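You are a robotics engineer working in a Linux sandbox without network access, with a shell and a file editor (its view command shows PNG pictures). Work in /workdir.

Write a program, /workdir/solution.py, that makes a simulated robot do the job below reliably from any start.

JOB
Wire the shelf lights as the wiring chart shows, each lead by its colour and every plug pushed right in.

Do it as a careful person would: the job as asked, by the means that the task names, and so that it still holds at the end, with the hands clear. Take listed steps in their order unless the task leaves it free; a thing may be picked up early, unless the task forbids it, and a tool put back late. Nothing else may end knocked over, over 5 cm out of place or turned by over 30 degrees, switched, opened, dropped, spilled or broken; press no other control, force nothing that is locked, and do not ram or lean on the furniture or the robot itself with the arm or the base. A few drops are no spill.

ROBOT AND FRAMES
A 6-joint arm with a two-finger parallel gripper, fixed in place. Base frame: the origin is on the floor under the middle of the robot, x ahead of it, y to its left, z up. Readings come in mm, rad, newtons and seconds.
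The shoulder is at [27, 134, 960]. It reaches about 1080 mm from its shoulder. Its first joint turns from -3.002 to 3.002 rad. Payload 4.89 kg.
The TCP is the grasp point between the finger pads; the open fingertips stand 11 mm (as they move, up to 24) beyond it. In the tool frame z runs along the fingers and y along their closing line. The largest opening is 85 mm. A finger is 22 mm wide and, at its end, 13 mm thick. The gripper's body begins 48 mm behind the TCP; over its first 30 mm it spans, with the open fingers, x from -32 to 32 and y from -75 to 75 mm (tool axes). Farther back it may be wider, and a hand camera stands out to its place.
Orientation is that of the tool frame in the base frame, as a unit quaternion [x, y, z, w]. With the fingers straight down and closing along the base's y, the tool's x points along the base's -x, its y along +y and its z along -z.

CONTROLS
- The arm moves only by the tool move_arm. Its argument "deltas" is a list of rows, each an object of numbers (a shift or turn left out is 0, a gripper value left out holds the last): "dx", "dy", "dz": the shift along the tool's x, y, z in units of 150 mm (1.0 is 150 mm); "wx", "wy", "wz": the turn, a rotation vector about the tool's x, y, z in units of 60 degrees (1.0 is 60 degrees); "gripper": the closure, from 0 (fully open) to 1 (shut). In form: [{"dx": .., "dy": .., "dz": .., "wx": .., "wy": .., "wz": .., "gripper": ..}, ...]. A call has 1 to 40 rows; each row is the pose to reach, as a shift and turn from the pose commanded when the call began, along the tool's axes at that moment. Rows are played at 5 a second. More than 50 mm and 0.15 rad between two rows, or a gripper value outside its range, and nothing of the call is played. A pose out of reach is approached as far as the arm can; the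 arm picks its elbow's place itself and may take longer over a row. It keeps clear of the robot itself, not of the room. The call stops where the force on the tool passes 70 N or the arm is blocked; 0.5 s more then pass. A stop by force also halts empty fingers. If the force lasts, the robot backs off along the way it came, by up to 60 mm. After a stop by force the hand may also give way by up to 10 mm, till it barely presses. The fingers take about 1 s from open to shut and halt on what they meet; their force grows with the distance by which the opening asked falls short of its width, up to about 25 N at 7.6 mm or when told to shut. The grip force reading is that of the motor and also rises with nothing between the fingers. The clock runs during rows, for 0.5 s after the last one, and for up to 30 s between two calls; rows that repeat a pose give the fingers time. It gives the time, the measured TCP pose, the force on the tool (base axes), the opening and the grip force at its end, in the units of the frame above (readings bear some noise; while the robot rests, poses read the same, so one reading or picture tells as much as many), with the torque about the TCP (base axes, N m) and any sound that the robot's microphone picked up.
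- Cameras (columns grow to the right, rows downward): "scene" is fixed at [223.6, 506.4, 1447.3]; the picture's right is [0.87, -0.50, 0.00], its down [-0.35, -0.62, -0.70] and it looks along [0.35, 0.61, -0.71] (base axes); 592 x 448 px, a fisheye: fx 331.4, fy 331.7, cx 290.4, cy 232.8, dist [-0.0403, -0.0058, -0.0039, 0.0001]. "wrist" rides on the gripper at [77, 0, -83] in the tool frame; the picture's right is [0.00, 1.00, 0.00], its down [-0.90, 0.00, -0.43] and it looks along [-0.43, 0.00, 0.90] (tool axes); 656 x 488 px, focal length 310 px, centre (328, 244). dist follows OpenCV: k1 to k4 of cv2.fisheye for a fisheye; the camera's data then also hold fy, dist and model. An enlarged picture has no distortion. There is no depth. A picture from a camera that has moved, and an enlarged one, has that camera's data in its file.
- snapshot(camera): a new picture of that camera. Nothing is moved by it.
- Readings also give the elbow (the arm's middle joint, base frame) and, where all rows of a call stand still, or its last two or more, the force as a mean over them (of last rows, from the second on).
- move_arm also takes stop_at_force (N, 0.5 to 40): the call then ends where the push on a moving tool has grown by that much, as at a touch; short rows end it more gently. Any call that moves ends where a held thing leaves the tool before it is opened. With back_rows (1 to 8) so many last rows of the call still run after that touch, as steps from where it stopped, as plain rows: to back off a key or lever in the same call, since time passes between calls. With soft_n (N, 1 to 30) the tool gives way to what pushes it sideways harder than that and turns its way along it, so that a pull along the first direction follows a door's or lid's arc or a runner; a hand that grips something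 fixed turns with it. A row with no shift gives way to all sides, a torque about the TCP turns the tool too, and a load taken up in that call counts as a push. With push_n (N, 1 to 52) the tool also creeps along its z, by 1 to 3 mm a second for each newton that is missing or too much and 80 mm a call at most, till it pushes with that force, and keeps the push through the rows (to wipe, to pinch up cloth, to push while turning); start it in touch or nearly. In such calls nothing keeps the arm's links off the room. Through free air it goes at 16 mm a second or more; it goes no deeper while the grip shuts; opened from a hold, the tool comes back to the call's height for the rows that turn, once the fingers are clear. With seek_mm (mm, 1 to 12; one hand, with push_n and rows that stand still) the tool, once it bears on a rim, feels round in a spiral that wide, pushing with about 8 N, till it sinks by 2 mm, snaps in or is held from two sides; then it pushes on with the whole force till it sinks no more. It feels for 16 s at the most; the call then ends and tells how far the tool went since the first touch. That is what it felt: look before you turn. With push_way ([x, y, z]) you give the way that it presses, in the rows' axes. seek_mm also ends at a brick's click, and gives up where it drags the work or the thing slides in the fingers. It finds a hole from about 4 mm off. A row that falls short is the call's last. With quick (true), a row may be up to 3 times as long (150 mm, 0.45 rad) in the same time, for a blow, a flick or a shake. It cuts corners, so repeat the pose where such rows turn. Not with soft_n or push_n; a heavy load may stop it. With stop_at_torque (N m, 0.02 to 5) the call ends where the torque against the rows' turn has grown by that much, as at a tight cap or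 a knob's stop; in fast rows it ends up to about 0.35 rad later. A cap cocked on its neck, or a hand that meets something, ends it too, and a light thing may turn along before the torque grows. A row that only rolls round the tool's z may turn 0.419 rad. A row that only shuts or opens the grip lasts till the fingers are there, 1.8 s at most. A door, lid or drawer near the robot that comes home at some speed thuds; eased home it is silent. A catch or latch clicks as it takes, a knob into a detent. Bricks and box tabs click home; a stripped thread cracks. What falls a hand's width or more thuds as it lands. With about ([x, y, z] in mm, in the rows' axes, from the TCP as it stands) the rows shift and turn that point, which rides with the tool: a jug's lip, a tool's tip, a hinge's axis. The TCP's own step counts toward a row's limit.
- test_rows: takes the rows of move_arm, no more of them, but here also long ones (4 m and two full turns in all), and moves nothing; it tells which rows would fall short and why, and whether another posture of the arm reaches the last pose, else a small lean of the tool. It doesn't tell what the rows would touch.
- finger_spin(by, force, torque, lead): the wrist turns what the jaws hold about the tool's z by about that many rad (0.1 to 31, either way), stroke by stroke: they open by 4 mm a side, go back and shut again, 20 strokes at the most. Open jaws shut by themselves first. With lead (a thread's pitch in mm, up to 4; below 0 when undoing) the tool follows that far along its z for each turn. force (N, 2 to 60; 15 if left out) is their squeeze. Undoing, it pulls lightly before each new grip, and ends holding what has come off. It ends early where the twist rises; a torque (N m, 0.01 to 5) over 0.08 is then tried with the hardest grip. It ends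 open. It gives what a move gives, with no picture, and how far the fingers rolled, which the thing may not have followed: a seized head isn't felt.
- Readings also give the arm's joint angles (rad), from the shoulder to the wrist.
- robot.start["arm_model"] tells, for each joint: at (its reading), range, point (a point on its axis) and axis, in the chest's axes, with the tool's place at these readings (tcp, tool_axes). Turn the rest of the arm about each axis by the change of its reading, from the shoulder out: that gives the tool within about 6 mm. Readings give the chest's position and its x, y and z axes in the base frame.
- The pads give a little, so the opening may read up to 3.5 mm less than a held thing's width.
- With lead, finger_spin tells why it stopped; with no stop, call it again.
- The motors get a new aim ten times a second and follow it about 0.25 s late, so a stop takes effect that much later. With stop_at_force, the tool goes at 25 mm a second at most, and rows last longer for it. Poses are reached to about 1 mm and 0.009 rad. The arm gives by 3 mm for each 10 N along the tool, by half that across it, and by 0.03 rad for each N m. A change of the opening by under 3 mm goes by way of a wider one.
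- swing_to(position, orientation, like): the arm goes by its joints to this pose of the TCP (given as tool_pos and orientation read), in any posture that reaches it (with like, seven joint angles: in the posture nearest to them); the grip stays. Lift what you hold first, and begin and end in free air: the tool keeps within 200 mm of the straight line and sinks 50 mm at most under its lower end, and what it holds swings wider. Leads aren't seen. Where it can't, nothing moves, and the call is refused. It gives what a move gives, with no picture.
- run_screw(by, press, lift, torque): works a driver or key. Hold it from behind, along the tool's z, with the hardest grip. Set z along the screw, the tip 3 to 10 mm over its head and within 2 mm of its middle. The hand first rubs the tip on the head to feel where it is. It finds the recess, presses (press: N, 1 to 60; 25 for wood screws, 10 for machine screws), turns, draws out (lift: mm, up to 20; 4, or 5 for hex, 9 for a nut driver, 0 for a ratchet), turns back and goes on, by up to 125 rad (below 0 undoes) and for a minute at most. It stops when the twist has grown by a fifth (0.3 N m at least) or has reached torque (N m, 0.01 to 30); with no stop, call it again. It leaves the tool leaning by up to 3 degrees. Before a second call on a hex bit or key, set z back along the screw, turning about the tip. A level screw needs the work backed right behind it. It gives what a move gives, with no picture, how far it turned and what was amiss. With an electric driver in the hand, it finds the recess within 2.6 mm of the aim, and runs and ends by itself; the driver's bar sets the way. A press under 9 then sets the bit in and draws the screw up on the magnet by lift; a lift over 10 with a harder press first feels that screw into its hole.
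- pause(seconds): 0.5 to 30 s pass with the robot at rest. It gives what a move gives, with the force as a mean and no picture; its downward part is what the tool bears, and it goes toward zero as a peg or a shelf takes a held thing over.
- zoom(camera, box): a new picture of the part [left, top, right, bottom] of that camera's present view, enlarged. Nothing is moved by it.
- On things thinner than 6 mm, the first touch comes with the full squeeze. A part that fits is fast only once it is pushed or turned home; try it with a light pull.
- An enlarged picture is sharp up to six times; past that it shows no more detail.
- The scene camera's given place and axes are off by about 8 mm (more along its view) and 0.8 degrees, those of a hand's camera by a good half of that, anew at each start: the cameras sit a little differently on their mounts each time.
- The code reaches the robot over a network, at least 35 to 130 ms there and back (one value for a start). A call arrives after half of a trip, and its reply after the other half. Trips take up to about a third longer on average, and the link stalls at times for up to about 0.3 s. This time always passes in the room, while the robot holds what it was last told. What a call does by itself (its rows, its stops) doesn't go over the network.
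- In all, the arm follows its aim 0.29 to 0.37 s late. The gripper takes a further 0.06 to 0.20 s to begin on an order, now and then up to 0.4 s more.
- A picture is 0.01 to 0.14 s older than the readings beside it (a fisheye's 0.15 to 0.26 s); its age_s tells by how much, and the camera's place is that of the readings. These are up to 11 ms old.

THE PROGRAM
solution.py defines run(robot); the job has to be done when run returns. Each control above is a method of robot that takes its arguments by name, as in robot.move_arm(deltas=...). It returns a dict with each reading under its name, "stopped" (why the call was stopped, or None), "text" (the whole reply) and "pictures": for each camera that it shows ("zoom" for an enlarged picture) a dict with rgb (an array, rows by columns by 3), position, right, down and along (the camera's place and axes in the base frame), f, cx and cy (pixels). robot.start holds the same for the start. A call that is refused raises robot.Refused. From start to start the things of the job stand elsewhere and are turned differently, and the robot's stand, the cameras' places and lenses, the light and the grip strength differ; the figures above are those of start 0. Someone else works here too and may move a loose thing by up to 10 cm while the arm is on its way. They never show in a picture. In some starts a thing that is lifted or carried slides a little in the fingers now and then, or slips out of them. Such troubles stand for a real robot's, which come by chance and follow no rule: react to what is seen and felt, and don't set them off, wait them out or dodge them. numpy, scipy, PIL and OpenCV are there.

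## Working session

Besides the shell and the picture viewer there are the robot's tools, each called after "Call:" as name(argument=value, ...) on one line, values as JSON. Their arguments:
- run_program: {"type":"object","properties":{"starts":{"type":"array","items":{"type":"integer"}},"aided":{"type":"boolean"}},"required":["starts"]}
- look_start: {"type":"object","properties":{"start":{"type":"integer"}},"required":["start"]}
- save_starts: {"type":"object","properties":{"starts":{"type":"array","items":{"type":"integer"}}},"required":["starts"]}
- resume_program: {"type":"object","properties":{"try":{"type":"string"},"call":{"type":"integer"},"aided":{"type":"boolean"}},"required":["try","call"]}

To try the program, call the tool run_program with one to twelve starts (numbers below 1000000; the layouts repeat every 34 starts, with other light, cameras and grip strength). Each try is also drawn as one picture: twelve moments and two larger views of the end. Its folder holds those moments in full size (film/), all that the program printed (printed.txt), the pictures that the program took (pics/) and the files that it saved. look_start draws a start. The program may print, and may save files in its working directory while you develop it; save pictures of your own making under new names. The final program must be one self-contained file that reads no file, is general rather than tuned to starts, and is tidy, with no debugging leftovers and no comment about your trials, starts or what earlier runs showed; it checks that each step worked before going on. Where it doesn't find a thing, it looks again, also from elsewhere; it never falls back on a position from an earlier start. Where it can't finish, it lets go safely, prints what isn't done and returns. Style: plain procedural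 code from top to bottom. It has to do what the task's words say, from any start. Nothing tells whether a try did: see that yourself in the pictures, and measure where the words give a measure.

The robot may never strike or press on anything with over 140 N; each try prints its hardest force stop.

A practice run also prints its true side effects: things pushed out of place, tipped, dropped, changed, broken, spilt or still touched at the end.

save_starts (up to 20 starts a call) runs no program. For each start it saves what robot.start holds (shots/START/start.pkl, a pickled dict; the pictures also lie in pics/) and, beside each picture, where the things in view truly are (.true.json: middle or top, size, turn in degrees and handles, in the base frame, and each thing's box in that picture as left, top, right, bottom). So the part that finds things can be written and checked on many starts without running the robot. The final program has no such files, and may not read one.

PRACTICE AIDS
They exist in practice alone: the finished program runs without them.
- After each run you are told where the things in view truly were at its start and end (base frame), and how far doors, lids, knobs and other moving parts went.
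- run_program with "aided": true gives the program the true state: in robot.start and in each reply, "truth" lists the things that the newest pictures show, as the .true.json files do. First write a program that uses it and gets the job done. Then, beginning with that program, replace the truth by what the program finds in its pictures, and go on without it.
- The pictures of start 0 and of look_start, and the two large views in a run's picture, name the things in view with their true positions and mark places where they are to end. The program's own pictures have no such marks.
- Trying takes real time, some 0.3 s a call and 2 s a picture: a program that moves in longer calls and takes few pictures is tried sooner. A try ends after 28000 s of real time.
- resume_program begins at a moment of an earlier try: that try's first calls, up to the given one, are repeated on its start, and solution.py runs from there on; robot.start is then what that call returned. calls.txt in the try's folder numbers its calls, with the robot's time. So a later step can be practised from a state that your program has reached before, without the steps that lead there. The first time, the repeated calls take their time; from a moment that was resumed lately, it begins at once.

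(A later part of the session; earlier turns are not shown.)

View /workdir/runs/031_start1035/film.png

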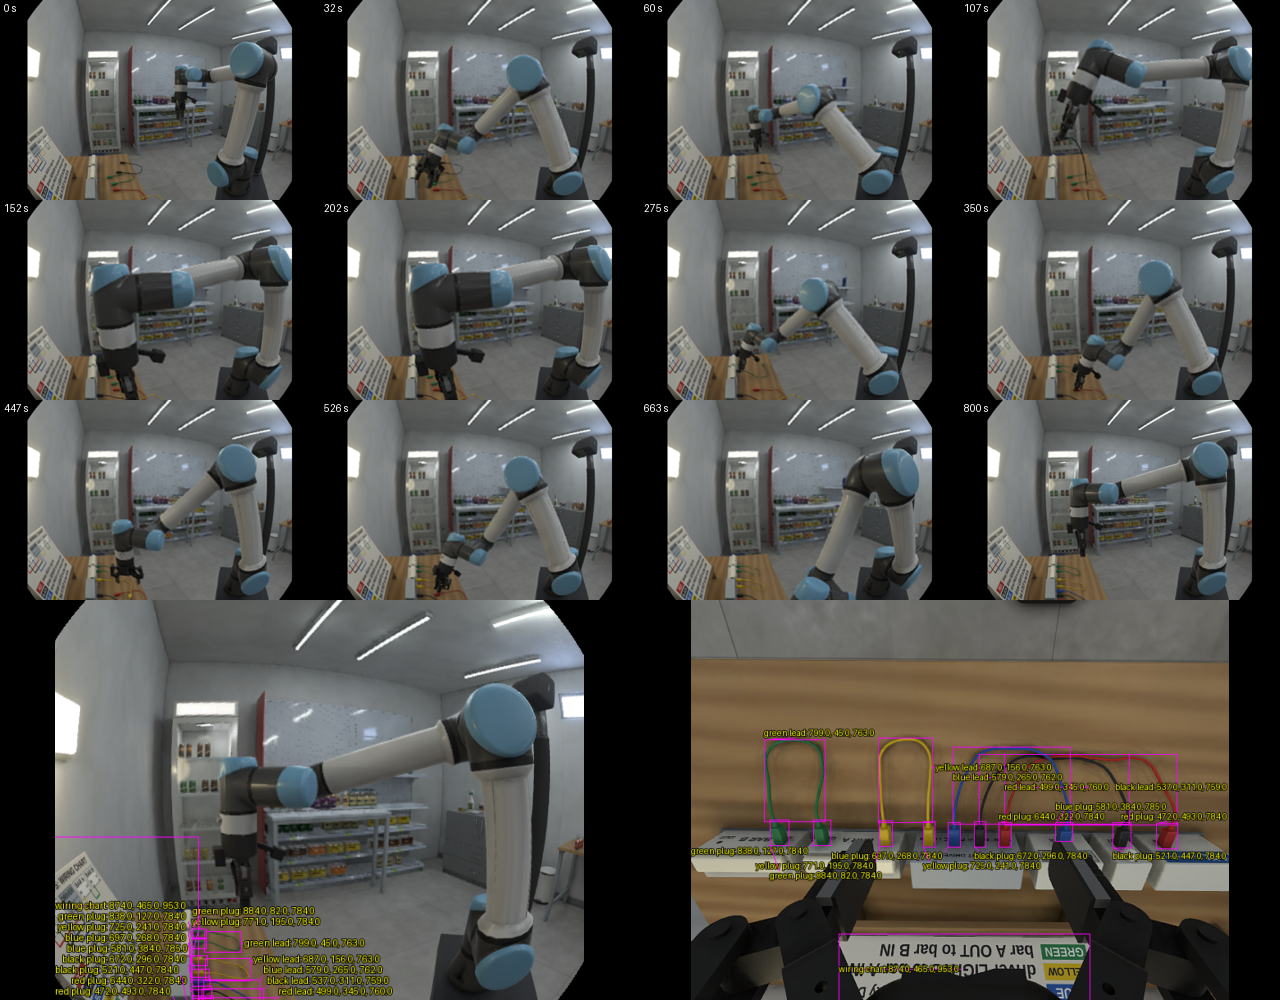

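Call:
run_program(starts=[1043,1044,1045,1046,1047,1048,1049,1050,1051,1052,1053,1055])

```text
start 1043: the program ran to its end; ended at 777 s after 326 calls; force stops 0; side effects: none; picture: runs/032_start1043/film.png
truly, at the start (base frame, mm): red lead middle [379.0, 655.0, 743.0]; red plug middle [300.0, 758.0, 747.0], turned 0.0 degrees; red plug middle [460.0, 758.0, 747.0], turned 0.0 degrees; black lead middle [704.0, 538.0, 740.0]; black plug middle [621.0, 625.0, 747.0], turned 10.0 degrees; black plug middle [751.0, 649.0, 747.0], turned 10.0 degrees; blue lead middle [187.0, 537.0, 739.0]; blue plug middle [97.0, 600.0, 747.0], turned 25.0 degrees; blue plug middle [197.0, 646.0, 747.0], turned 25.0 degrees; yellow lead middle [182.0, 637.0, 743.0]; yellow plug middle [156.0, 732.0, 747.0], turned -8.0 degrees; yellow plug middle [235.0, 720.0, 747.0], turned -8.0 degrees; green lead middle [514.0, 580.0, 743.0]; green plug middle [483.0, 674.0, 747.0], turned -6.0 degrees; green plug middle [563.0, 666.0, 747.0], turned -6.0 degrees
truly, at the end (base frame, mm): red lead middle [207.0, 696.0, 762.0]; red plug middle [85.0, 783.0, 784.0], turned 0.0 degrees; red plug middle [328.0, 783.0, 784.0], turned 0.0 degrees; black lead middle [261.0, 697.0, 762.0]; black plug middle [153.0, 785.0, 784.0], turned 0.0 degrees; black plug middle [366.0, 785.0, 784.0], turned 0.0 degrees; blue lead middle [323.0, 697.0, 760.0]; blue plug middle [240.0, 782.0, 784.0], turned 0.0 degrees; blue plug middle [404.0, 782.0, 784.0], turned 0.0 degrees; yellow lead middle [473.0, 696.0, 763.0]; yellow plug middle [442.0, 783.0, 784.0], turned 0.0 degrees; yellow plug middle [507.0, 783.0, 784.0], turned 0.0 degrees; green lead middle [636.0,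 696.0, 763.0]; green plug middle [603.0, 783.0, 784.0], turned 0.0 degrees; green plug middle [667.0, 783.0, 784.0], turned 0.0 degrees; wiring chart middle [386.0, 1037.0, 953.0], turned 1.0 degrees
All five leads are wired as the chart shows, and every plug is right in.

start 1044: the program ran to its end; ended at 734 s after 321 calls; force stops 0; side effects: none; picture: runs/032_start1044/film.png
truly, at the start (base frame, mm): red lead middle [342.0, 491.0, 743.0]; red plug middle [315.0, 616.0, 747.0], turned -26.0 degrees; red plug middle [459.0, 549.0, 747.0], turned -26.0 degrees; black lead middle [612.0, 531.0, 743.0]; black plug middle [542.0, 630.0, 747.0], turned 2.0 degrees; black plug middle [674.0, 634.0, 747.0], turned 2.0 degrees; blue lead middle [15.0, 499.0, 743.0]; blue plug middle [-25.0, 601.0, 747.0], turned -8.0 degrees; blue plug middle [83.0, 586.0, 747.0], turned -8.0 degrees; yellow lead middle [216.0, 520.0, 743.0]; yellow plug middle [164.0, 603.0, 747.0], turned 10.0 degrees; yellow plug middle [234.0, 615.0, 747.0], turned 12.0 degrees; green lead middle [544.0, 517.0, 745.0]; green plug middle [506.0, 608.0, 747.0], turned -1.0 degrees; green plug middle [586.0, 607.0, 747.0], turned -1.0 degrees; bottle cap middle [-188.0, 590.0, 910.0], turned -105.0 degrees
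truly, at the end (base frame, mm): red lead middle [207.0, 598.0, 760.0]; red plug middle [85.0, 683.0, 784.0], turned 0.0 degrees; red plug middle [328.0, 683.0, 784.0], turned 0.0 degrees; black lead middle [257.0, 597.0, 762.0]; black plug middle [153.0, 685.0, 784.0], turned 0.0 degrees; black plug middle [366.0, 685.0, 784.0], turned 0.0 degrees; blue lead middle [323.0, 596.0, 760.0]; blue plug middle [240.0, 682.0, 784.0], turned 0.0 degrees; blue plug middle [404.0, 682.0, 784.0], turned 0.0 degrees; yellow lead middle [475.0, 596.0, 763.0]; yellow plug middle [442.0, 683.0, 784.0], turned 0.0 degrees; yellow plug middle [507.0, 683.0, 784.0], turned 0.0 degrees; green lead middle [634.0, 596.0, 762.0]; green plug middle [603.0, 683.0, 784.0], turned 0.0 degrees; green plug middle [667.0, 683.0, 784.0], turned 0.0 degrees; wiring chart middle [390.0, 947.0, 953.0], turned 0.0 degrees
All five leads are wired as the chart shows, and every plug is right in.

start 1045: the program ran to its end; ended at 708 s after 307 calls; force stops 0; side effects: none; picture: runs/032_start1045/film.png
truly, at the start (base frame, mm): red lead middle [380.0, 531.0, 744.0]; red plug middle [306.0, 638.0, 747.0], turned -3.0 degrees; red plug middle [459.0, 628.0, 748.0], turned 5.0 degrees; black lead middle [672.0, 401.0, 721.0]; black plug middle [605.0, 497.0, 749.0], turned 1.0 degrees; black plug middle [737.0, 498.0, 749.0], turned 0.0 degrees; blue lead middle [-20.0, 562.0, 743.0]; blue plug middle [-55.0, 667.0, 747.0], turned -11.0 degrees; blue plug middle [53.0, 645.0, 747.0], turned -11.0 degrees; yellow lead middle [230.0, 493.0, 743.0]; yellow plug middle [149.0, 550.0, 747.0], turned 31.0 degrees; yellow plug middle [217.0, 592.0, 747.0], turned 31.0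 degrees; green lead middle [509.0, 553.0, 745.0]; green plug middle [527.0, 649.0, 747.0], turned -35.0 degrees; green plug middle [594.0, 605.0, 747.0], turned -34.0 degrees; bottle cap middle [-188.0, 685.0, 933.0], turned -20.0 degrees
truly, at the end (base frame, mm): red lead middle [207.0, 598.0, 758.0]; red plug middle [85.0, 683.0, 784.0], turned 0.0 degrees; red plug middle [328.0, 683.0, 784.0], turned 0.0 degrees; black lead middle [261.0, 597.0, 765.0]; black plug middle [153.0, 685.0, 784.0], turned 0.0 degrees; black plug middle [366.0, 685.0, 784.0], turned 0.0 degrees; blue lead middle [323.0, 596.0, 761.0]; blue plug middle [240.0, 682.0, 784.0], turned 0.0 degrees; blue plug middle [404.0, 682.0, 784.0], turned 0.0 degrees; yellow lead middle [475.0, 596.0, 763.0]; yellow plug middle [442.0, 683.0, 784.0], turned 0.0 degrees; yellow plug middle [507.0, 683.0, 784.0], turned 0.0 degrees; green lead middle [637.0, 596.0, 761.0]; green plug middle [603.0, 682.0, 783.0], turned 0.0 degrees; green plug middle [667.0, 683.0, 784.0], turned 0.0 degrees; wiring chart middle [390.0, 947.0, 953.0], turned 0.0 degrees
All five leads are wired as the chart shows, and every plug is right in.

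start 1046: the program ran to its end; ended at 698 s after 306 calls; force stops 0; side effects: none; picture: runs/032_start1046/film.png
truly, at the start (base frame, mm): red lead middle [415.0, 480.0, 743.0]; red plug middle [343.0, 588.0, 747.0], turned -5.0 degrees; red plug middle [503.0, 575.0, 747.0], turned -4.0 degrees; black lead middle [797.0, 412.0, 742.0]; black plug middle [692.0, 471.0, 747.0], turned 28.0 degrees; black plug middle [809.0, 532.0, 747.0], turned 28.0 degrees; blue lead middle [90.0, 466.0, 743.0]; yellow lead middle [265.0, 459.0, 743.0]; yellow plug middle [221.0, 547.0, 747.0], turned 3.0 degrees; yellow plug middle [300.0, 552.0, 747.0], turned 3.0 degrees; green lead middle [575.0, 458.0, 743.0]; green plug middle [563.0, 556.0, 747.0], turned -17.0 degrees; green plug middle [640.0, 533.0, 747.0], turned -17.0 degrees
truly, at the end (base frame, mm): red lead middle [257.0, 548.0, 758.0]; red plug middle [135.0, 633.0, 784.0], turned 0.0 degrees; red plug middle [378.0, 633.0, 784.0], turned 0.0 degrees; black lead middle [308.0, 548.0, 761.0]; black plug middle [203.0, 635.0, 784.0], turned 0.0 degrees; black plug middle [416.0, 635.0, 784.0], turned 0.0 degrees; blue lead middle [370.0, 545.0, 763.0]; blue plug middle [290.0, 632.0, 784.0], turned 0.0 degrees; blue plug middle [454.0, 632.0, 784.0], turned 0.0 degrees; yellow lead middle [525.0, 546.0, 762.0]; yellow plug middle [492.0, 632.0, 783.0], turned 0.0 degrees; yellow plug middle [557.0, 633.0, 784.0], turned 0.0 degrees; green lead middle [686.0, 546.0, 762.0]; green plug middle [653.0, 632.0, 784.0], turned 0.0 degrees; green plug middle [717.0, 633.0, 784.0], turned 0.0 degrees; wiring chart middle [440.0, 897.0, 953.0], turned 0.0 degrees
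All five leads are wired as the chart shows, and every plug is right in.

start 1047: the program ran to its end; ended at 713 s after 308 calls; force stops 0; side effects: none; picture: runs/032_start1047/film.png
truly, at the start (base frame, mm): red lead middle [428.0, 497.0, 743.0]; red plug middle [340.0, 592.0, 747.0], turned 5.0 degrees; red plug middle [500.0, 605.0, 747.0], turned 5.0 degrees; black lead middle [795.0, 442.0, 743.0]; black plug middle [690.0, 501.0, 747.0], turned 27.0 degrees; black plug middle [808.0, 561.0, 747.0], turned 27.0 degrees; blue lead middle [140.0, 483.0, 743.0]; blue plug middle [161.0, 592.0, 747.0], turned 19.0 degrees; yellow lead middle [340.0, 427.0, 744.0]; yellow plug middle [283.0, 508.0, 747.0], turned 12.0 degrees; yellow plug middle [361.0, 525.0, 748.0], turned 12.0 degrees; green lead middle [450.0, 398.0, 741.0]; green plug middle [460.0, 496.0, 748.0], turned -30.0 degrees; green plug middle [529.0, 456.0, 747.0], turned -30.0 degrees
truly, at the end (base frame, mm): red lead middle [255.0, 549.0, 758.0]; red plug middle [135.0, 633.0, 784.0], turned 0.0 degrees; red plug middle [378.0, 633.0, 784.0], turned 0.0 degrees; black lead middle [310.0, 549.0, 759.0]; black plug middle [203.0, 635.0, 784.0], turned 0.0 degrees; black plug middle [416.0, 635.0, 784.0], turned 0.0 degrees; blue lead middle [371.0, 546.0, 761.0]; blue plug middle [290.0, 632.0, 784.0], turned 0.0 degrees; blue plug middle [454.0, 632.0, 784.0], turned 0.0 degrees; yellow lead middle [523.0, 546.0, 763.0]; yellow plug middle [492.0, 633.0, 784.0], turned 0.0 degrees; yellow plug middle [557.0, 633.0, 784.0], turned 0.0 degrees; green lead middle [686.0, 546.0, 763.0]; green plug middle [653.0, 633.0, 784.0], turned 0.0 degrees; green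 plug middle [717.0, 633.0, 784.0], turned 0.0 degrees; wiring chart middle [425.0, 889.0, 953.0], turned -1.0 degrees
All five leads are wired as the chart shows, and every plug is right in.

start 1048: the program ran to its end; ended at 712 s after 307 calls; force stops 0; side effects: none; picture: runs/032_start1048/film.png
truly, at the start (base frame, mm): red lead middle [668.0, 198.0, 743.0]; red plug middle [602.0, 310.0, 747.0], turned -8.0 degrees; red plug middle [761.0, 288.0, 747.0], turned -8.0 degrees; black lead middle [857.0, -5.0, 743.0]; black plug middle [880.0, 113.0, 747.0], turned -45.0 degrees; black plug middle [974.0, 21.0, 747.0], turned -45.0 degrees; blue lead middle [395.0, 477.0, 743.0]; blue plug middle [416.0, 585.0, 747.0], turned -41.0 degrees; blue plug middle [499.0, 513.0, 747.0], turned -41.0 degrees; yellow lead middle [512.0, 386.0, 743.0]; yellow plug middle [564.0, 471.0, 747.0], turned -55.0 degrees; yellow plug middle [610.0, 405.0, 747.0], turned -55.0 degrees; green lead middle [710.0, 119.0, 745.0]; green plug middle [780.0, 190.0, 747.0], turned -70.0 degrees; green plug middle [808.0, 115.0, 747.0], turned -67.0 degrees; bottle cap middle [284.0, 692.0, 910.0], turned -150.0 degrees
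truly, at the end (base frame, mm): red lead middle [568.0, 420.0, 758.0]; red plug middle [543.0, 564.0, 784.0], turned -45.0 degrees; red plug middle [715.0, 392.0, 784.0], turned -45.0 degrees; black lead middle [607.0, 381.0, 760.0]; black plug middle [592.0, 518.0, 784.0], turned -45.0 degrees; black plug middle [743.0, 367.0, 784.0], turned -45.0 degrees; blue lead middle [648.0, 336.0, 762.0]; blue plug middle [652.0, 454.0, 784.0], turned -45.0 degrees; blue plug middle [768.0, 338.0, 784.0], turned -45.0 degrees; yellow lead middle [756.0, 228.0, 763.0]; yellow plug middle [795.0, 312.0, 783.0], turned -45.0 degrees; yellow plug middle [841.0, 266.0, 784.0], turned -45.0 degrees; green lead middle [871.0, 114.0, 763.0]; green plug middle [909.0, 198.0, 784.0], turned -45.0 degrees; green plug middle [954.0, 153.0, 784.0], turned -45.0 degrees; wiring chart middle [945.0, 535.0, 953.0], turned -45.0 degrees
All five leads are wired as the chart shows, and every plug is right in.

start 1049: the program ran to its end; ended at 748 s after 323 calls; force stops 0; side effects: none; picture: runs/032_start1049/film.png
truly, at the start (base frame, mm): red lead middle [380.0, 486.0, 743.0]; red plug middle [281.0, 570.0, 748.0], turned 12.0 degrees; red plug middle [438.0, 603.0, 747.0], turned 12.0 degrees; black lead middle [716.0, 520.0, 743.0]; black plug middle [634.0, 609.0, 747.0], turned 9.0 degrees; black plug middle [765.0, 630.0, 747.0], turned 9.0 degrees; blue lead middle [108.0, 498.0, 743.0]; blue plug middle [103.0, 608.0, 747.0], turned -28.0 degrees; blue plug middle [201.0, 556.0, 747.0], turned -28.0 degrees; yellow lead middle [272.0, 558.0, 743.0]; yellow plug middle [246.0, 654.0, 747.0], turned -9.0 degrees; yellow plug middle [325.0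, 642.0, 747.0], turned -9.0 degrees; green lead middle [546.0, 510.0, 743.0]; green plug middle [489.0, 590.0, 747.0], turned 11.0 degrees; green plug middle [568.0, 606.0, 747.0], turned 11.0 degrees
truly, at the end (base frame, mm): red lead middle [207.0, 597.0, 762.0]; red plug middle [85.0, 683.0, 784.0], turned 0.0 degrees; red plug middle [328.0, 683.0, 784.0], turned 0.0 degrees; black lead middle [261.0, 598.0, 763.0]; black plug middle [153.0, 685.0, 784.0], turned 0.0 degrees; black plug middle [366.0, 685.0, 784.0], turned 0.0 degrees; blue lead middle [323.0, 597.0, 760.0]; blue plug middle [240.0, 682.0, 784.0], turned 0.0 degrees; blue plug middle [404.0, 682.0, 784.0], turned 0.0 degrees; yellow lead middle [472.0, 596.0, 763.0]; yellow plug middle [442.0, 683.0, 784.0], turned 0.0 degrees; yellow plug middle [507.0, 683.0, 784.0], turned 0.0 degrees; green lead middle [636.0, 596.0, 763.0]; green plug middle [603.0, 683.0, 784.0], turned 0.0 degrees; green plug middle [667.0, 683.0, 784.0], turned 0.0 degrees; wiring chart middle [390.0, 947.0, 953.0], turned 0.0 degrees
All five leads are wired as the chart shows, and every plug is right in.

start 1050: the program ran to its end; ended at 715 s after 313 calls; force stops 0; side effects: none; picture: runs/032_start1050/film.png
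truly, at the start (base frame, mm): red lead middle [361.0, 602.0, 743.0]; red plug middle [294.0, 713.0, 747.0], turned -7.0 degrees; red plug middle [453.0, 694.0, 747.0], turned -7.0 degrees; black lead middle [748.0, 628.0, 743.0]; black plug middle [639.0, 679.0, 747.0], turned 32.0 degrees; black plug middle [751.0, 748.0, 747.0], turned 32.0 degrees; blue lead middle [68.0, 575.0, 743.0]; blue plug middle [-17.0, 644.0, 747.0], turned 21.0 degrees; blue plug middle [86.0, 684.0, 747.0], turned 21.0 degrees; yellow lead middle [214.0, 601.0, 743.0]; yellow plug middle [168.0, 688.0, 747.0], turned 5.0 degrees; yellow plug middle [247.0, 695.0, 747.0], turned 5.0 degrees; green lead middle [555.0, 651.0, 743.0]; green plug middle [501.0, 734.0, 747.0], turned 9.0 degrees; green plug middle [580.0, 747.0, 747.0], turned 9.0 degrees
truly, at the end (base frame, mm): red lead middle [206.0, 697.0, 757.0]; red plug middle [85.0, 783.0, 784.0], turned 0.0 degrees; red plug middle [328.0, 783.0, 784.0], turned 0.0 degrees; black lead middle [258.0, 699.0, 762.0]; black plug middle [153.0, 785.0, 784.0], turned 0.0 degrees; black plug middle [366.0, 785.0, 784.0], turned 0.0 degrees; blue lead middle [320.0, 695.0, 764.0]; blue plug middle [240.0, 782.0, 784.0], turned 0.0 degrees; blue plug middle [404.0, 782.0, 784.0], turned 0.0 degrees; yellow lead middle [475.0, 696.0, 762.0]; yellow plug middle [442.0, 783.0, 784.0], turned 0.0 degrees; yellow plug middle [507.0, 783.0, 784.0], turned 0.0 degrees; green lead middle [636.0, 696.0, 762.0]; green plug middle [603.0, 783.0, 784.0], turned 0.0 degrees; green plug middle [667.0, 783.0, 784.0], turned 0.0 degrees; wiring chart middle [390.0, 1047.0, 953.0], turned 0.0 degrees
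All five leads are wired as the chart shows, and every plug is right in.

start 1051: the program ran to its end; ended at 718 s after 323 calls; force stops 0; side effects: none; picture: runs/032_start1051/film.png
truly, at the start (base frame, mm): red lead middle [392.0, 511.0, 743.0]; red plug middle [332.0, 635.0, 747.0], turned -17.0 degrees; red plug middle [485.0, 589.0, 747.0], turned -17.0 degrees; black lead middle [721.0, 416.0, 733.0]; black plug middle [655.0, 516.0, 747.0], turned 0.0 degrees; black plug middle [787.0, 515.0, 747.0], turned 0.0 degrees; blue lead middle [162.0, 490.0, 743.0]; blue plug middle [67.0, 545.0, 747.0], turned 30.0 degrees; blue plug middle [162.0, 600.0, 747.0], turned 30.0 degrees; yellow lead middle [281.0, 471.0, 743.0]; yellow plug middle [227.0, 555.0, 747.0], turned 9.0 degrees; yellow plug middle [306.0, 567.0, 747.0], turned 9.0 degrees; green lead middle [621.0, 546.0, 743.0]; green plug middle [582.0, 619.0, 747.0], turned 21.0 degrees; green plug middle [657.0, 647.0, 747.0], turned 21.0 degrees
truly, at the end (base frame, mm): red lead middle [264.0, 598.0, 758.0]; red plug middle [135.0, 683.0, 784.0], turned 0.0 degrees; red plug middle [378.0, 683.0, 784.0], turned 0.0 degrees; black lead middle [308.0, 598.0, 762.0]; black plug middle [203.0, 685.0, 784.0], turned 0.0 degrees; black plug middle [416.0, 685.0, 784.0], turned 0.0 degrees; blue lead middle [371.0, 595.0, 764.0]; blue plug middle [290.0, 682.0, 784.0], turned 0.0 degrees; blue plug middle [454.0, 682.0, 784.0], turned 0.0 degrees; yellow lead middle [525.0, 596.0, 763.0]; yellow plug middle [492.0, 683.0, 784.0], turned 0.0 degrees; yellow plug middle [557.0, 683.0, 784.0], turned 0.0 degrees; green lead middle [660.0, 603.0, 762.0]; green plug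 middle [653.0, 683.0, 784.0], turned 0.0 degrees; green plug middle [717.0, 683.0, 784.0], turned 0.0 degrees; wiring chart middle [430.0, 939.0, 953.0], turned 0.0 degrees
All five leads are wired as the chart shows, and every plug is right in.

start 1052: the program ran to its end; ended at 698 s after 304 calls; force stops 0; side effects: none; picture: runs/032_start1052/film.png
truly, at the start (base frame, mm): red lead middle [390.0, 598.0, 743.0]; red plug middle [278.0, 664.0, 747.0], turned 21.0 degrees; red plug middle [427.0, 722.0, 747.0], turned 21.0 degrees; black lead middle [715.0, 636.0, 743.0]; black plug middle [624.0, 714.0, 747.0], turned 16.0 degrees; black plug middle [751.0, 751.0, 747.0], turned 16.0 degrees; blue lead middle [-20.0, 610.0, 743.0]; blue plug middle [-11.0, 720.0, 747.0], turned -35.0 degrees; blue plug middle [80.0, 657.0, 747.0], turned -35.0 degrees; yellow lead middle [197.0, 615.0, 743.0]; yellow plug middle [146.0, 700.0, 747.0], turned 7.0 degrees; yellow plug middle [226.0, 710.0, 747.0], turned 7.0 degrees; green lead middle [554.0, 610.0, 743.0]; green plug middle [479.0, 674.0, 747.0], turned 25.0 degrees; green plug middle [552.0, 708.0, 747.0], turned 25.0 degrees; bottle cap middle [-188.0, 785.0, 933.0], turned -20.0 degrees
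truly, at the end (base frame, mm): red lead middle [206.0, 698.0, 758.0]; red plug middle [85.0, 783.0, 784.0], turned 0.0 degrees; red plug middle [328.0, 783.0, 784.0], turned 0.0 degrees; black lead middle [257.0, 698.0, 764.0]; black plug middle [152.0, 785.0, 784.0], turned 0.0 degrees; black plug middle [366.0, 785.0, 784.0], turned 0.0 degrees; blue lead middle [323.0, 696.0, 760.0]; blue plug middle [240.0, 782.0, 784.0], turned 0.0 degrees; blue plug middle [404.0, 783.0, 784.0], turned 0.0 degrees; yellow lead middle [475.0, 696.0, 762.0]; yellow plug middle [442.0, 783.0, 783.0], turned 0.0 degrees; yellow plug middle [507.0, 783.0, 784.0], turned 0.0 degrees; green lead middle [632.0, 697.0, 761.0]; green plug middle [603.0, 783.0, 784.0], turned 0.0 degrees; green plug middle [667.0, 783.0, 784.0], turned 0.0 degrees; wiring chart middle [390.0, 1047.0, 953.0], turned 0.0 degrees
All five leads are wired as the chart shows, and every plug is right in.

start 1053: the program ran to its end; ended at 851 s after 371 calls; force stops 0; side effects: none; picture: runs/032_start1053/film.png
truly, at the start (base frame, mm): red lead middle [532.0, 515.0, 743.0]; red plug middle [407.0, 550.0, 747.0], turned 37.0 degrees; red plug middle [536.0, 645.0, 747.0], turned 37.0 degrees; black lead middle [717.0, 489.0, 743.0]; black plug middle [622.0, 564.0, 747.0], turned 19.0 degrees; black plug middle [747.0, 606.0, 747.0], turned 19.0 degrees; blue lead middle [110.0, 517.0, 743.0]; blue plug middle [109.0, 627.0, 747.0], turned -29.0 degrees; blue plug middle [205.0, 573.0, 747.0], turned -29.0 degrees; yellow lead middle [323.0, 477.0, 743.0]; yellow plug middle [260.0, 554.0, 747.0], turned 16.0 degrees; yellow plug middle [337.0, 576.0, 747.0], turned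 16.0 degrees; green lead middle [655.0, 561.0, 746.0]; green plug middle [623.0, 650.0, 747.0], turned -1.0 degrees; green plug middle [703.0, 648.0, 747.0], turned -1.0 degrees
truly, at the end (base frame, mm): red lead middle [309.0, 596.0, 762.0]; red plug middle [185.0, 683.0, 784.0], turned 0.0 degrees; red plug middle [428.0, 683.0, 784.0], turned 0.0 degrees; black lead middle [353.0, 600.0, 759.0]; black plug middle [253.0, 685.0, 784.0], turned 0.0 degrees; black plug middle [466.0, 685.0, 784.0], turned 128.0 degrees; blue lead middle [421.0, 596.0, 761.0]; blue plug middle [340.0, 682.0, 784.0], turned 0.0 degrees; blue plug middle [504.0, 682.0, 784.0], turned 0.0 degrees; yellow lead middle [573.0, 596.0, 763.0]; yellow plug middle [542.0, 683.0, 784.0], turned 0.0 degrees; yellow plug middle [607.0, 683.0, 784.0], turned 0.0 degrees; green lead middle [729.0, 599.0, 762.0]; green plug middle [703.0, 683.0, 784.0], turned 0.0 degrees; green plug middle [767.0, 683.0, 784.0], turned 0.0 degrees; wiring chart middle [504.0, 939.0, 953.0], turned 1.0 degrees
All five leads are wired as the chart shows, and every plug is right in.

start 1055: the program ran to its end; ended at 873 s after 375 calls; force stops 0; side effects: none; picture: runs/032_start1055/film.png
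truly, at the start (base frame, mm): red lead middle [352.0, 492.0, 746.0]; red plug middle [377.0, 524.0, 748.0], turned -82.0 degrees; red plug middle [447.0, 598.0, 747.0], turned -19.0 degrees; black lead middle [761.0, 530.0, 743.0]; black plug middle [670.0, 609.0, 747.0], turned 16.0 degrees; black plug middle [797.0, 645.0, 747.0], turned 16.0 degrees; blue lead middle [2.0, 522.0, 743.0]; blue plug middle [-3.0, 632.0, 747.0], turned -27.0 degrees; blue plug middle [94.0, 582.0, 747.0], turned -27.0 degrees; yellow lead middle [233.0, 459.0, 744.0]; yellow plug middle [154.0, 527.0, 747.0], turned 32.0 degrees; yellow plug middle [205.0, 533.0, 748.0], turned 53.0 degrees; green lead middle [439.0, 551.0, 743.0]; green plug middle [428.0, 649.0, 747.0], turned -17.0 degrees; green plug middle [505.0, 625.0, 747.0], turned -17.0 degrees
truly, at the end (base frame, mm): red lead middle [209.0, 595.0, 765.0]; red plug middle [85.0, 683.0, 784.0], turned 0.0 degrees; red plug middle [328.0, 683.0, 784.0], turned 0.0 degrees; black lead middle [261.0, 598.0, 763.0]; black plug middle [153.0, 685.0, 784.0], turned 0.0 degrees; black plug middle [366.0, 685.0, 784.0], turned 0.0 degrees; blue lead middle [320.0, 597.0, 760.0]; blue plug middle [240.0, 682.0, 784.0], turned 0.0 degrees; blue plug middle [404.0, 682.0, 784.0], turned 0.0 degrees; yellow lead middle [474.0, 596.0, 763.0]; yellow plug middle [442.0, 683.0, 784.0], turned 0.0 degrees; yellow plug middle [507.0, 683.0, 784.0], turned 0.0 degrees; green lead middle [634.0, 596.0, 762.0]; green plug middle [603.0, 683.0, 784.0], turned 0.0 degrees; green plug middle [667.0, 683.0, 784.0], turned 0.0 degrees; wiring chart middle [390.0, 947.0, 953.0], turned 0.0 degrees
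All five leads are wired as the chart shows, and every plug is right in.
```

View /workdir/runs/032_start1053/film.png

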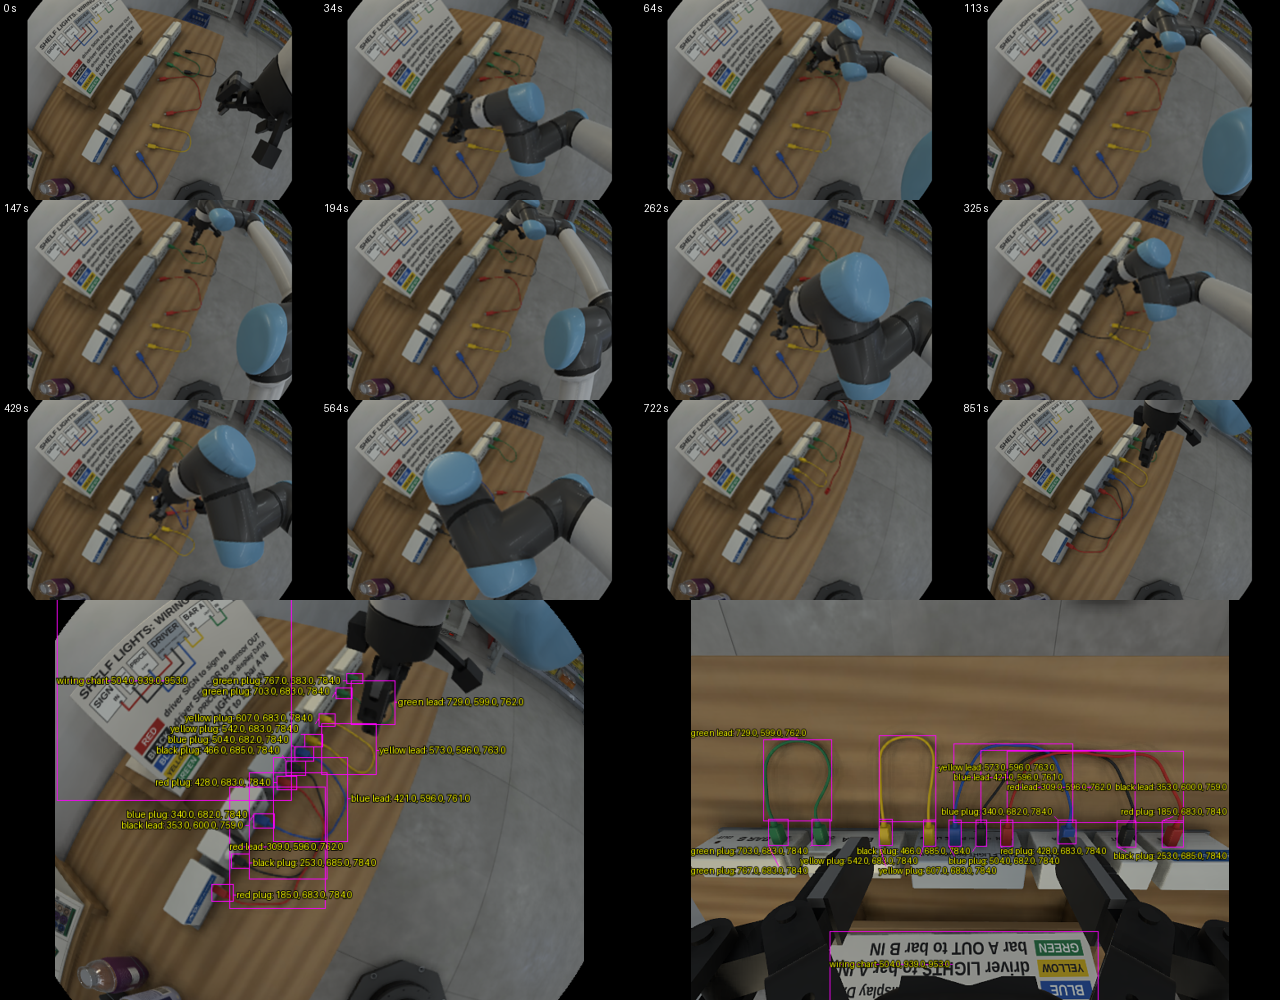

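```bash
cd /workdir && cat runs/032_start1053/printed.txt; ls runs/032_start1053 runs/032_start1053/film; ls runs/032_start1053/pics | tail -40; tail -60 runs/032_start1053/calls.txt | cut -c1-200
```

```text
All five leads are wired as the chart shows, and every plug is right in.
runs/032_start1053:
calls.txt
film
film.png
pics
printed.txt
solution.py

runs/032_start1053/film:
00_0s.png
01_34s.png
02_64s.png
03_113s.png
04_147s.png
05_194s.png
06_262s.png
07_325s.png
08_429s.png
09_564s.png
10_722s.png
11_851s.png
351_zoom.json
351_zoom.png
363_zoom.json
363_zoom.png
365_zoom.json
365_zoom.png
367_zoom.json
367_zoom.png
369_zoom.json
369_zoom.png
371_zoom.json
371_zoom.png
378_zoom.json
378_zoom.png
390_zoom.json
390_zoom.png
392_zoom.json
392_zoom.png
394_zoom.json
394_zoom.png
396_zoom.json
396_zoom.png
398_zoom.json
398_zoom.png
400_zoom.json
400_zoom.png
402_zoom.json
402_zoom.png
404_zoom.json
404_zoom.png
406_zoom.json
406_zoom.png
408_zoom.json
408_zoom.png
411_zoom.json
411_zoom.png
413_zoom.json
413_zoom.png
415_zoom.json
415_zoom.png
312 762.7 s move_arm
313 764.5 s move_arm
314 766.2 s move_arm
315 767.9 s move_arm
316 769.5 s move_arm
317 770.8 s move_arm
318 771.7 s move_arm
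319 774.5 s move_arm
320 774.5 s zoom
321 777.1 s move_arm
322 777.1 s zoom
323 779.7 s move_arm
324 779.7 s zoom
325 785.7 s move_arm
326 785.8 s zoom
327 789.1 s move_arm
328 789.2 s zoom
329 790.6 s move_arm
330 793.0 s move_arm
331 794.5 s move_arm
332 799.1 s move_arm
333 802.0 s move_arm
334 802.1 s zoom
335 804.6 s move_arm
336 806.5 s move_arm
337 808.2 s move_arm
338 810.0 s move_arm
339 811.7 s move_arm
340 813.4 s move_arm
341 815.0 s move_arm
342 816.5 s move_arm
343 818.0 s move_arm
344 818.9 s move_arm
345 821.3 s move_arm
346 821.3 s zoom
347 823.9 s move_arm
348 823.9 s zoom
349 826.5 s move_arm
350 826.5 s zoom
351 832.5 s move_arm
352 832.6 s zoom
353 834.3 s move_arm
354 834.3 s zoom
355 836.0 s move_arm
356 836.1 s zoom
357 837.8 s move_arm
358 837.8 s zoom
359 839.3 s move_arm
360 839.3 s zoom
361 841.0 s move_arm
362 841.0 s zoom
363 842.5 s move_arm
364 842.6 s zoom
365 844.3 s move_arm
366 844.3 s zoom
367 846.2 s move_arm
368 846.3 s zoom
369 848.2 s move_arm
370 848.2 s zoom
371 851.0 s move_arm
```

```bash
cd /workdir && python - <<'E'
from PIL import Image, ImageDraw
import glob,os
fs=sorted(glob.glob('runs/032_start1053/pics/*_zoom.png'))[-10:]
W=420
ims=[Image.open(f).convert('RGB') for f in fs]
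print([i.size for i in ims])
h=int(W*ims[0].size[1]/ims[0].size[0])
M=Image.new('RGB',(W*4,h*3))
for k,(f,i) in enumerate(zip(fs,ims)):
    j=i.resize((W,h)); 
    j=j.point(lambda v:int(255*(v/255)**0.6))
    ImageDraw.Draw(j).text((4,4),os.path.basename(f),fill=(255,255,0))
    M.paste(j,((k%4)*W,(k//4)*h))
M.save('/tmp/m1053.png')
E
grep -n "roll\|quarter\|side" solution.py | head -80
```

```text
[(656, 488), (656, 488), (656, 488), (656, 488), (656, 488), (656, 488), (656, 488), (656, 488), (656, 488), (656, 488)]
189:    side = np.array([-np.sin(swing), np.cos(swing), 0.0])
190:    outward = np.cross(axes[:, 2], side)
192:    roll = np.degrees(np.arctan2(outward @ axes[:, 1], -outward @ axes[:, 0]))
194:    roll = guess + wrap(roll - guess)
195:    stretch = np.linalg.norm(wrist - 134.0 * side - 100.0 * outward)
196:    return min(ARM_SPAN - stretch, stretch - 200.0, 5.0 * (168.0 - abs(roll)))
235:def sample(image, pixels, outside=0.0):
238:                       borderMode=cv2.BORDER_CONSTANT, borderValue=(outside,) * 3)
261:    for side in (-1, 1):
263:                            (0.0, 0.9), (0.0, 0.66), (0.42, 0.66), (0.32, 0.4)]) * (side, 1)
404:    """See the sockets from many sides, to pin down both the rail and the camera's mount."""
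477:        sides = np.roll(pixels, -1, axis=0) - pixels
478:        lengths = np.linalg.norm(sides, axis=1) + 1e-9
484:            pixel = tuple(map(float, pixels[k] + share * sides[k]))
487:                normals.append(np.array([sides[k, 1], -sides[k, 0]]) / lengths[k])
507:    side = int(max(2, round(0.9 * scale)))
508:    offsets = np.arange(-int(reach) - side - 2, int(reach) + side + 3)
510:    inside = sample(mask, lines, 0.5)
511:    step = ndimage.correlate1d(inside, np.r_[np.ones(side), 0, -np.ones(side)] / side, axis=1)
516:    slope *= np.abs(offsets[None] - offsets[best, None]) <= min(side, 2)
696:                aside = abs(plug.centre[0] - view.middle)
697:                plug.rank = plug.score - aside / 1000.0 - 0.1 * misses_at(s, plug)
698:                if plug.score > 0.5 and aside < 230.0:
737:    beside = np.maximum(RAIL_ENDS[0] - u, u - RAIL_ENDS[1])
738:    return min(np.max([beside, -v, h - RAIL_TOP], axis=0).min(), np.max([beside, -8 - v, h - 9], axis=0).min(),
743:    """The hand round the plug, with its lowest edge this far above the plug's underside."""
797:    for side in (-1, 1):
798:        finger = box_corners((0, side * (half + 5.0), 5.0), (11.5, 7.5, 19.5))
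868:    beside = grid(np.outer([-1, 1], width / 2 + np.arange(2.0, 20.0)).ravel(), np.arange(-16.0, 10.0), -6.0)
869:    crowded = other_leads(s, first_view, colour, plug.centre + beside @ plug.axes.T) > 0.005
911:    """How far a point lies outside the loop that this lead makes once it is plugged in."""
952:    outside = np.max([s.table_edge + 55.0 - v, v + 90.0, -90.0 - u, u - s.table_end + 80.0], axis=0)
953:    cost = cost + 8.0 * np.maximum(0.0, outside)
974:def landing(s, colour, side):
975:    """The best place on this side (1: right, -1: left) of a lead's first plug for its second: (cost, u, v)."""
976:    (first, second), length = CHART[colour][::side], LEADS[colour].length
978:    aside = (us - SOCKETS[first][0]) * side
979:    costs += 2.0 * np.abs(np.hypot(aside, vs) - 0.68 * length) + 5.0 * np.maximum(0.0, 0.3 * length - aside)
982:    return min((costs[k] + 150.0 * (not choose_grip(s, plug_at((us[k], vs[k], LYING_H), -85.0 * side), [second])),
989:    The cable stays untwisted if that place is on the side that it is bent to. A lead that
993:    for side, socket in zip((1, -1), CHART[colour]):
994:        cost, u, v = landing(s, colour, side)
996:        cost += 1000.0 * too_far + TWIST_COST * (side == -bent_to) + 250.0 * s.failed_firsts.count(socket)
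997:        options.append((cost, socket, side, u, v))
998:    _, socket, side, u, v = min(options)
1002:    if lift_lead(s) and carry(s, *[within_reach(s, u + side * du, v + dv, h) for du, dv, h in steps]):
1114:        aside, along, _ = ((other.centre + body @ other.axes.T - plug.centre) @ plug.axes).T
1115:        if other is not plug and np.any((np.abs(aside) < 23.0) & (along > -12.5) & (along < 7.5)):
1120:def bent_side(s, colour, plug):
1126:    aside = sum((middle - other.centre) @ other.axes[:, 0] * (1 if other is plug else -1) for other in s.loose[colour])
1127:    return 1 if aside > 0 else -1
1131:    """Note for each loose plug of a lead which side its cable is bent to, and its trouble as the first one."""
1132:    costs = {side: landing(s, colour, side)[0] for side in (1, -1)}
1134:        plug.bent_to = bent_side(s, colour, plug)
1200:        # A lead whose plugs would both end up under the new loop is first moved aside.
```

View /tmp/m1053.png

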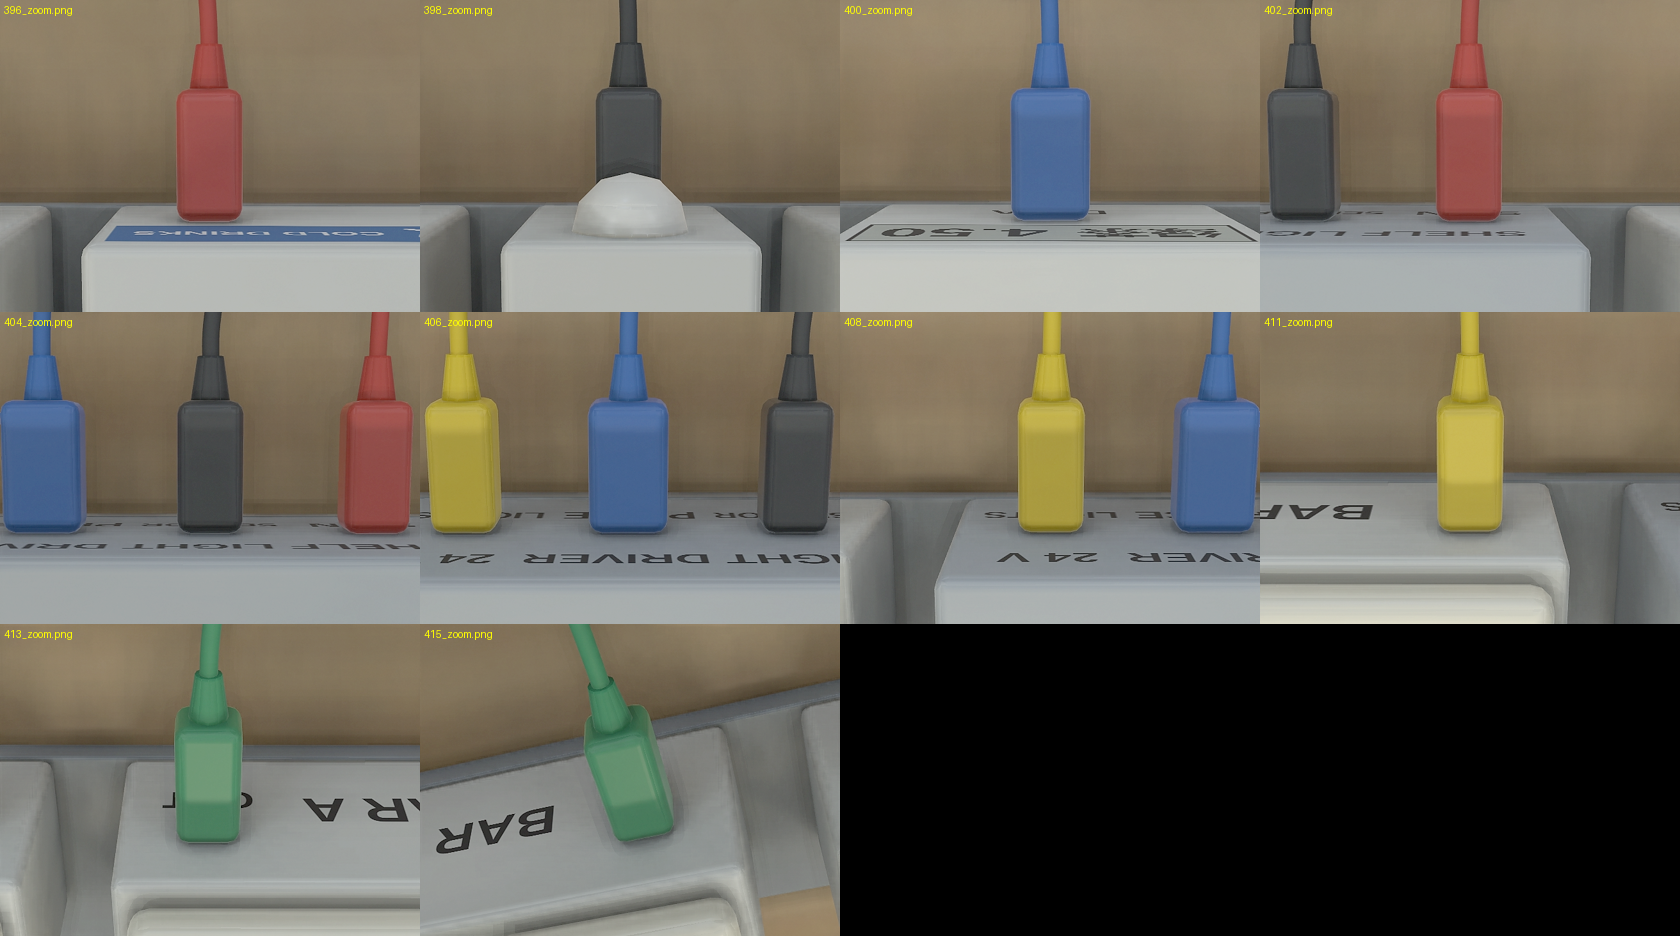

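```bash
cd /workdir && sed -n 1,75p solution.py; sed -n 1,200p runs/032_start1053/calls.txt | awk '{print $1,$2,$4}' | tr '\n' ';' | cut -c1-4000
```

```text
"""Wire the shelf lights: find the rail of devices, then plug in each lead by its colour.

Lengths are in mm and angles in degrees. Once the rail is found, all places are in its
frame: u runs along the sockets from the sign's, v into the devices' fronts, h up from
the table. A hand pose is (u, v, h, heading, tilt): heading 0 faces the devices, and
with a positive tilt the fingers point ahead.
"""
from itertools import combinations, permutations
from types import SimpleNamespace

import cv2
import numpy as np
from scipy import ndimage
from scipy.optimize import least_squares
from scipy.spatial.transform import Rotation

# The sockets from left to right: place along the rail, half width and half height.
SOCKETS = {
    "sign IN": (0.0, 3.2, 3.2),
    "sensor OUT": (67.5, 2.2, 2.2),
    "price display DATA": (155.0, 6.7, 3.0),
    "driver SIGN": (243.0, 3.2, 3.2),
    "driver SENSOR": (281.0, 2.2, 2.2),
    "driver PRICE": (319.0, 6.7, 3.0),
    "driver LIGHTS": (357.0, 3.2, 3.2),
    "bar A IN": (422.0, 3.2, 3.2),
    "bar A OUT": (518.0, 3.2, 3.2),
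    "bar B IN": (582.0, 3.2, 3.2),
    "bar B OUT": (678.0, 3.2, 3.2),
}
# The wiring chart: each lead's left and right socket.
CHART = {
    "red": ("sign IN", "driver SIGN"),
    "black": ("sensor OUT", "driver SENSOR"),
    "blue": ("price display DATA", "driver PRICE"),
    "yellow": ("driver LIGHTS", "bar A IN"),
    "green": ("bar A OUT", "bar B IN"),
}
COLOUR_OF = {socket: colour for colour, sockets in CHART.items() for socket in sockets}
# Each lead: its plugs' width and pin, its length, and how far out it hangs once plugged in.
LEADS = {
    "green": SimpleNamespace(width=15.0, pin=10.0, length=330.0, loop=150.0),
    "yellow": SimpleNamespace(width=15.0, pin=10.0, length=330.0, loop=150.0),
    "red": SimpleNamespace(width=15.0, pin=10.0, length=410.0, loop=130.0),
    "blue": SimpleNamespace(width=18.0, pin=9.0, length=360.0, loop=140.0),
    "black": SimpleNamespace(width=15.0, pin=14.0, length=380.0, loop=130.0),
}
# A plug is a rounded box with the pin in front and a sleeve for the cable behind.
BODY, THICK, ROUNDING = 30.0, 15.0, 3.0
SLEEVE = ((-15.0, 4.5), (-25.0, 3.0))    # (place along the plug, radius)
LYING_H = 8.3
CABLE = 2.7              # the opening with a cable in the fingers

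TABLE_Z = 740.0          # a work table's height, refined from the sockets
SOCKET_H = 45.0
RAIL_ENDS = (-95.0, 710.0)
RAIL_TOP = 88.0
OVERHANG = 40            # how far past the table's edge the leads are followed

# Hues as log(red / green) and log(blue / green), counted from the table's wood.
HUES = {
    "wood": (0.0, 0.0),
    "grey": (-0.22, 0.32),
    "red": (0.68, 0.23),
    "yellow": (-0.07, -0.84),
    "green": (-0.84, -0.04),
    "blue": (-0.64, 0.85),
}

UP = np.array([0.0, 0.0, 1.0])
CAMERA_PLACE = np.array([77.0, 0.0, -83.0])
CAMERA_LEAN = 25.5
FINGERTIP = 24.0         # beyond the TCP, with the fingers nearly shut
ARM_SPAN = 806.0         # upper arm and forearm, a little short of straight
RESTING_POSE = (310.0, -150.0, 280.0, 0.0, 0.0)
1 0.9 move_arm;2 3.5 move_arm;3 3.5 snapshot;4 11.5 move_arm;5 11.5 snapshot;6 19.5 move_arm;7 19.5 snapshot;8 21.6 move_arm;9 21.6 snapshot;10 24.2 move_arm;11 24.3 snapshot;12 27.2 move_arm;13 27.2 snapshot;14 30.8 move_arm;15 31.1 snapshot;16 34.0 move_arm;17 34.0 snapshot;18 37.3 move_arm;19 37.4 snapshot;20 42.4 move_arm;21 42.5 zoom;22 45.0 move_arm;23 45.1 zoom;24 47.6 move_arm;25 47.7 zoom;26 56.5 move_arm;27 56.5 zoom;28 59.9 move_arm;29 60.0 zoom;30 61.5 move_arm;31 63.8 move_arm;32 65.0 move_arm;33 79.7 move_arm;34 94.3 move_arm;35 98.9 move_arm;36 99.0 zoom;37 101.5 move_arm;38 103.4 move_arm;39 105.1 move_arm;40 106.9 move_arm;41 108.6 move_arm;42 110.3 move_arm;43 111.9 move_arm;44 113.2 move_arm;45 114.1 move_arm;46 116.5 move_arm;47 116.5 zoom;48 119.1 move_arm;49 119.1 zoom;50 121.7 move_arm;51 121.7 zoom;52 131.7 move_arm;53 131.7 zoom;54 134.5 move_arm;55 134.6 zoom;56 136.1 move_arm;57 138.4 move_arm;58 139.6 move_arm;59 144.2 move_arm;60 147.2 move_arm;61 147.2 zoom;62 149.7 move_arm;63 152.8 move_arm;64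 154.4 move_arm;65 155.3 move_arm;66 157.7 move_arm;67 157.7 zoom;68 160.2 move_arm;69 160.3 zoom;70 162.8 move_arm;71 162.9 zoom;72 173.0 move_arm;73 173.0 zoom;74 175.8 move_arm;75 175.8 zoom;76 177.3 move_arm;77 179.6 move_arm;78 180.8 move_arm;79 184.0 move_arm;80 185.9 move_arm;81 186.0 zoom;82 188.4 move_arm;83 190.4 move_arm;84 192.1 move_arm;85 193.8 move_arm;86 195.6 move_arm;87 197.3 move_arm;88 198.8 move_arm;89 200.4 move_arm;90 201.9 move_arm;91 202.8 move_arm;92 205.2 move_arm;93 205.2 zoom;94 207.8 move_arm;95 207.8 zoom;96 210.4 move_arm;97 210.4 zoom;98 219.2 move_arm;99 219.3 zoom;100 222.6 move_arm;101 222.6 zoom;102 224.3 move_arm;103 226.6 move_arm;104 227.7 move_arm;105 244.2 move_arm;106 262.3 move_arm;107 267.7 move_arm;108 267.8 zoom;109 270.2 move_arm;110 272.1 move_arm;111 273.9 move_arm;112 275.6 move_arm;113 277.3 move_arm;114 279.1 move_arm;115 280.8 move_arm;116 282.3 move_arm;117 283.5 move_arm;118 284.4 move_arm;119 286.7 move_arm;120 286.8 zoom;121 289.3 move_arm;122 289.4 zoom;123 291.9 move_arm;124 292.0 zoom;125 299.4 move_arm;126 299.5 zoom;127 302.6 move_arm;128 302.6 zoom;129 304.1 move_arm;130 306.4 move_arm;131 308.1 move_arm;132 312.1 move_arm;133 314.7 move_arm;134 314.7 zoom;135 317.4 move_arm;136 319.4 move_arm;137 321.1 move_arm;138 322.8 move_arm;139 324.5 move_arm;140 326.3 move_arm;141 328.0 move_arm;142 329.3 move_arm;143 330.4 move_arm;144 333.6 move_arm;145 333.6 zoom;146 336.1 move_arm;147 336.2 zoom;148 338.8 move_arm;149 338.8 zoom;150 345.9 move_arm;151 347.1 move_arm;152 349.4 move_arm;153 350.5 move_arm;154 353.9 move_arm;155 355.0 move_arm;156 355.9 move_arm;157 358.7 move_arm;158 358.7 zoom;159 361.3 move_arm;160 361.3 zoom;161 363.9 move_arm;162 363.9 zoom;163 372.7 move_arm;164 372.7 zoom;165 376.1 move_arm;166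 376.1 zoom;167 377.8 move_arm;168 380.1 move_arm;169 381.7 move_arm;170 397.3 move_arm;171 413.6 move_arm;172 429.2 move_arm;173 434.0 move_arm;174 434.1 zoom;175 436.6 move_arm;176 438.5 move_arm;177 440.2 move_arm;178 442.0 move_arm;179 443.7 move_arm;180 445.4 move_arm;181 447.0 move_arm;182 448.5 move_arm;183 449.4 move_arm;184 452.0 move_arm;185 452.0 zoom;186 454.6 move_arm;187 454.6 zoom;188 457.2 move_arm;189 457.2 zoom;190 463.9 move_arm;191 464.0 zoom;192 467.4 move_arm;193 467.4 zoom;194 468.9 move_arm;195 471.3 move_arm;196 472.4 move_arm;197 476.3 move_arm;198 478.5 move_arm;199 478.6 zoom;200 481.1 move_arm;
```

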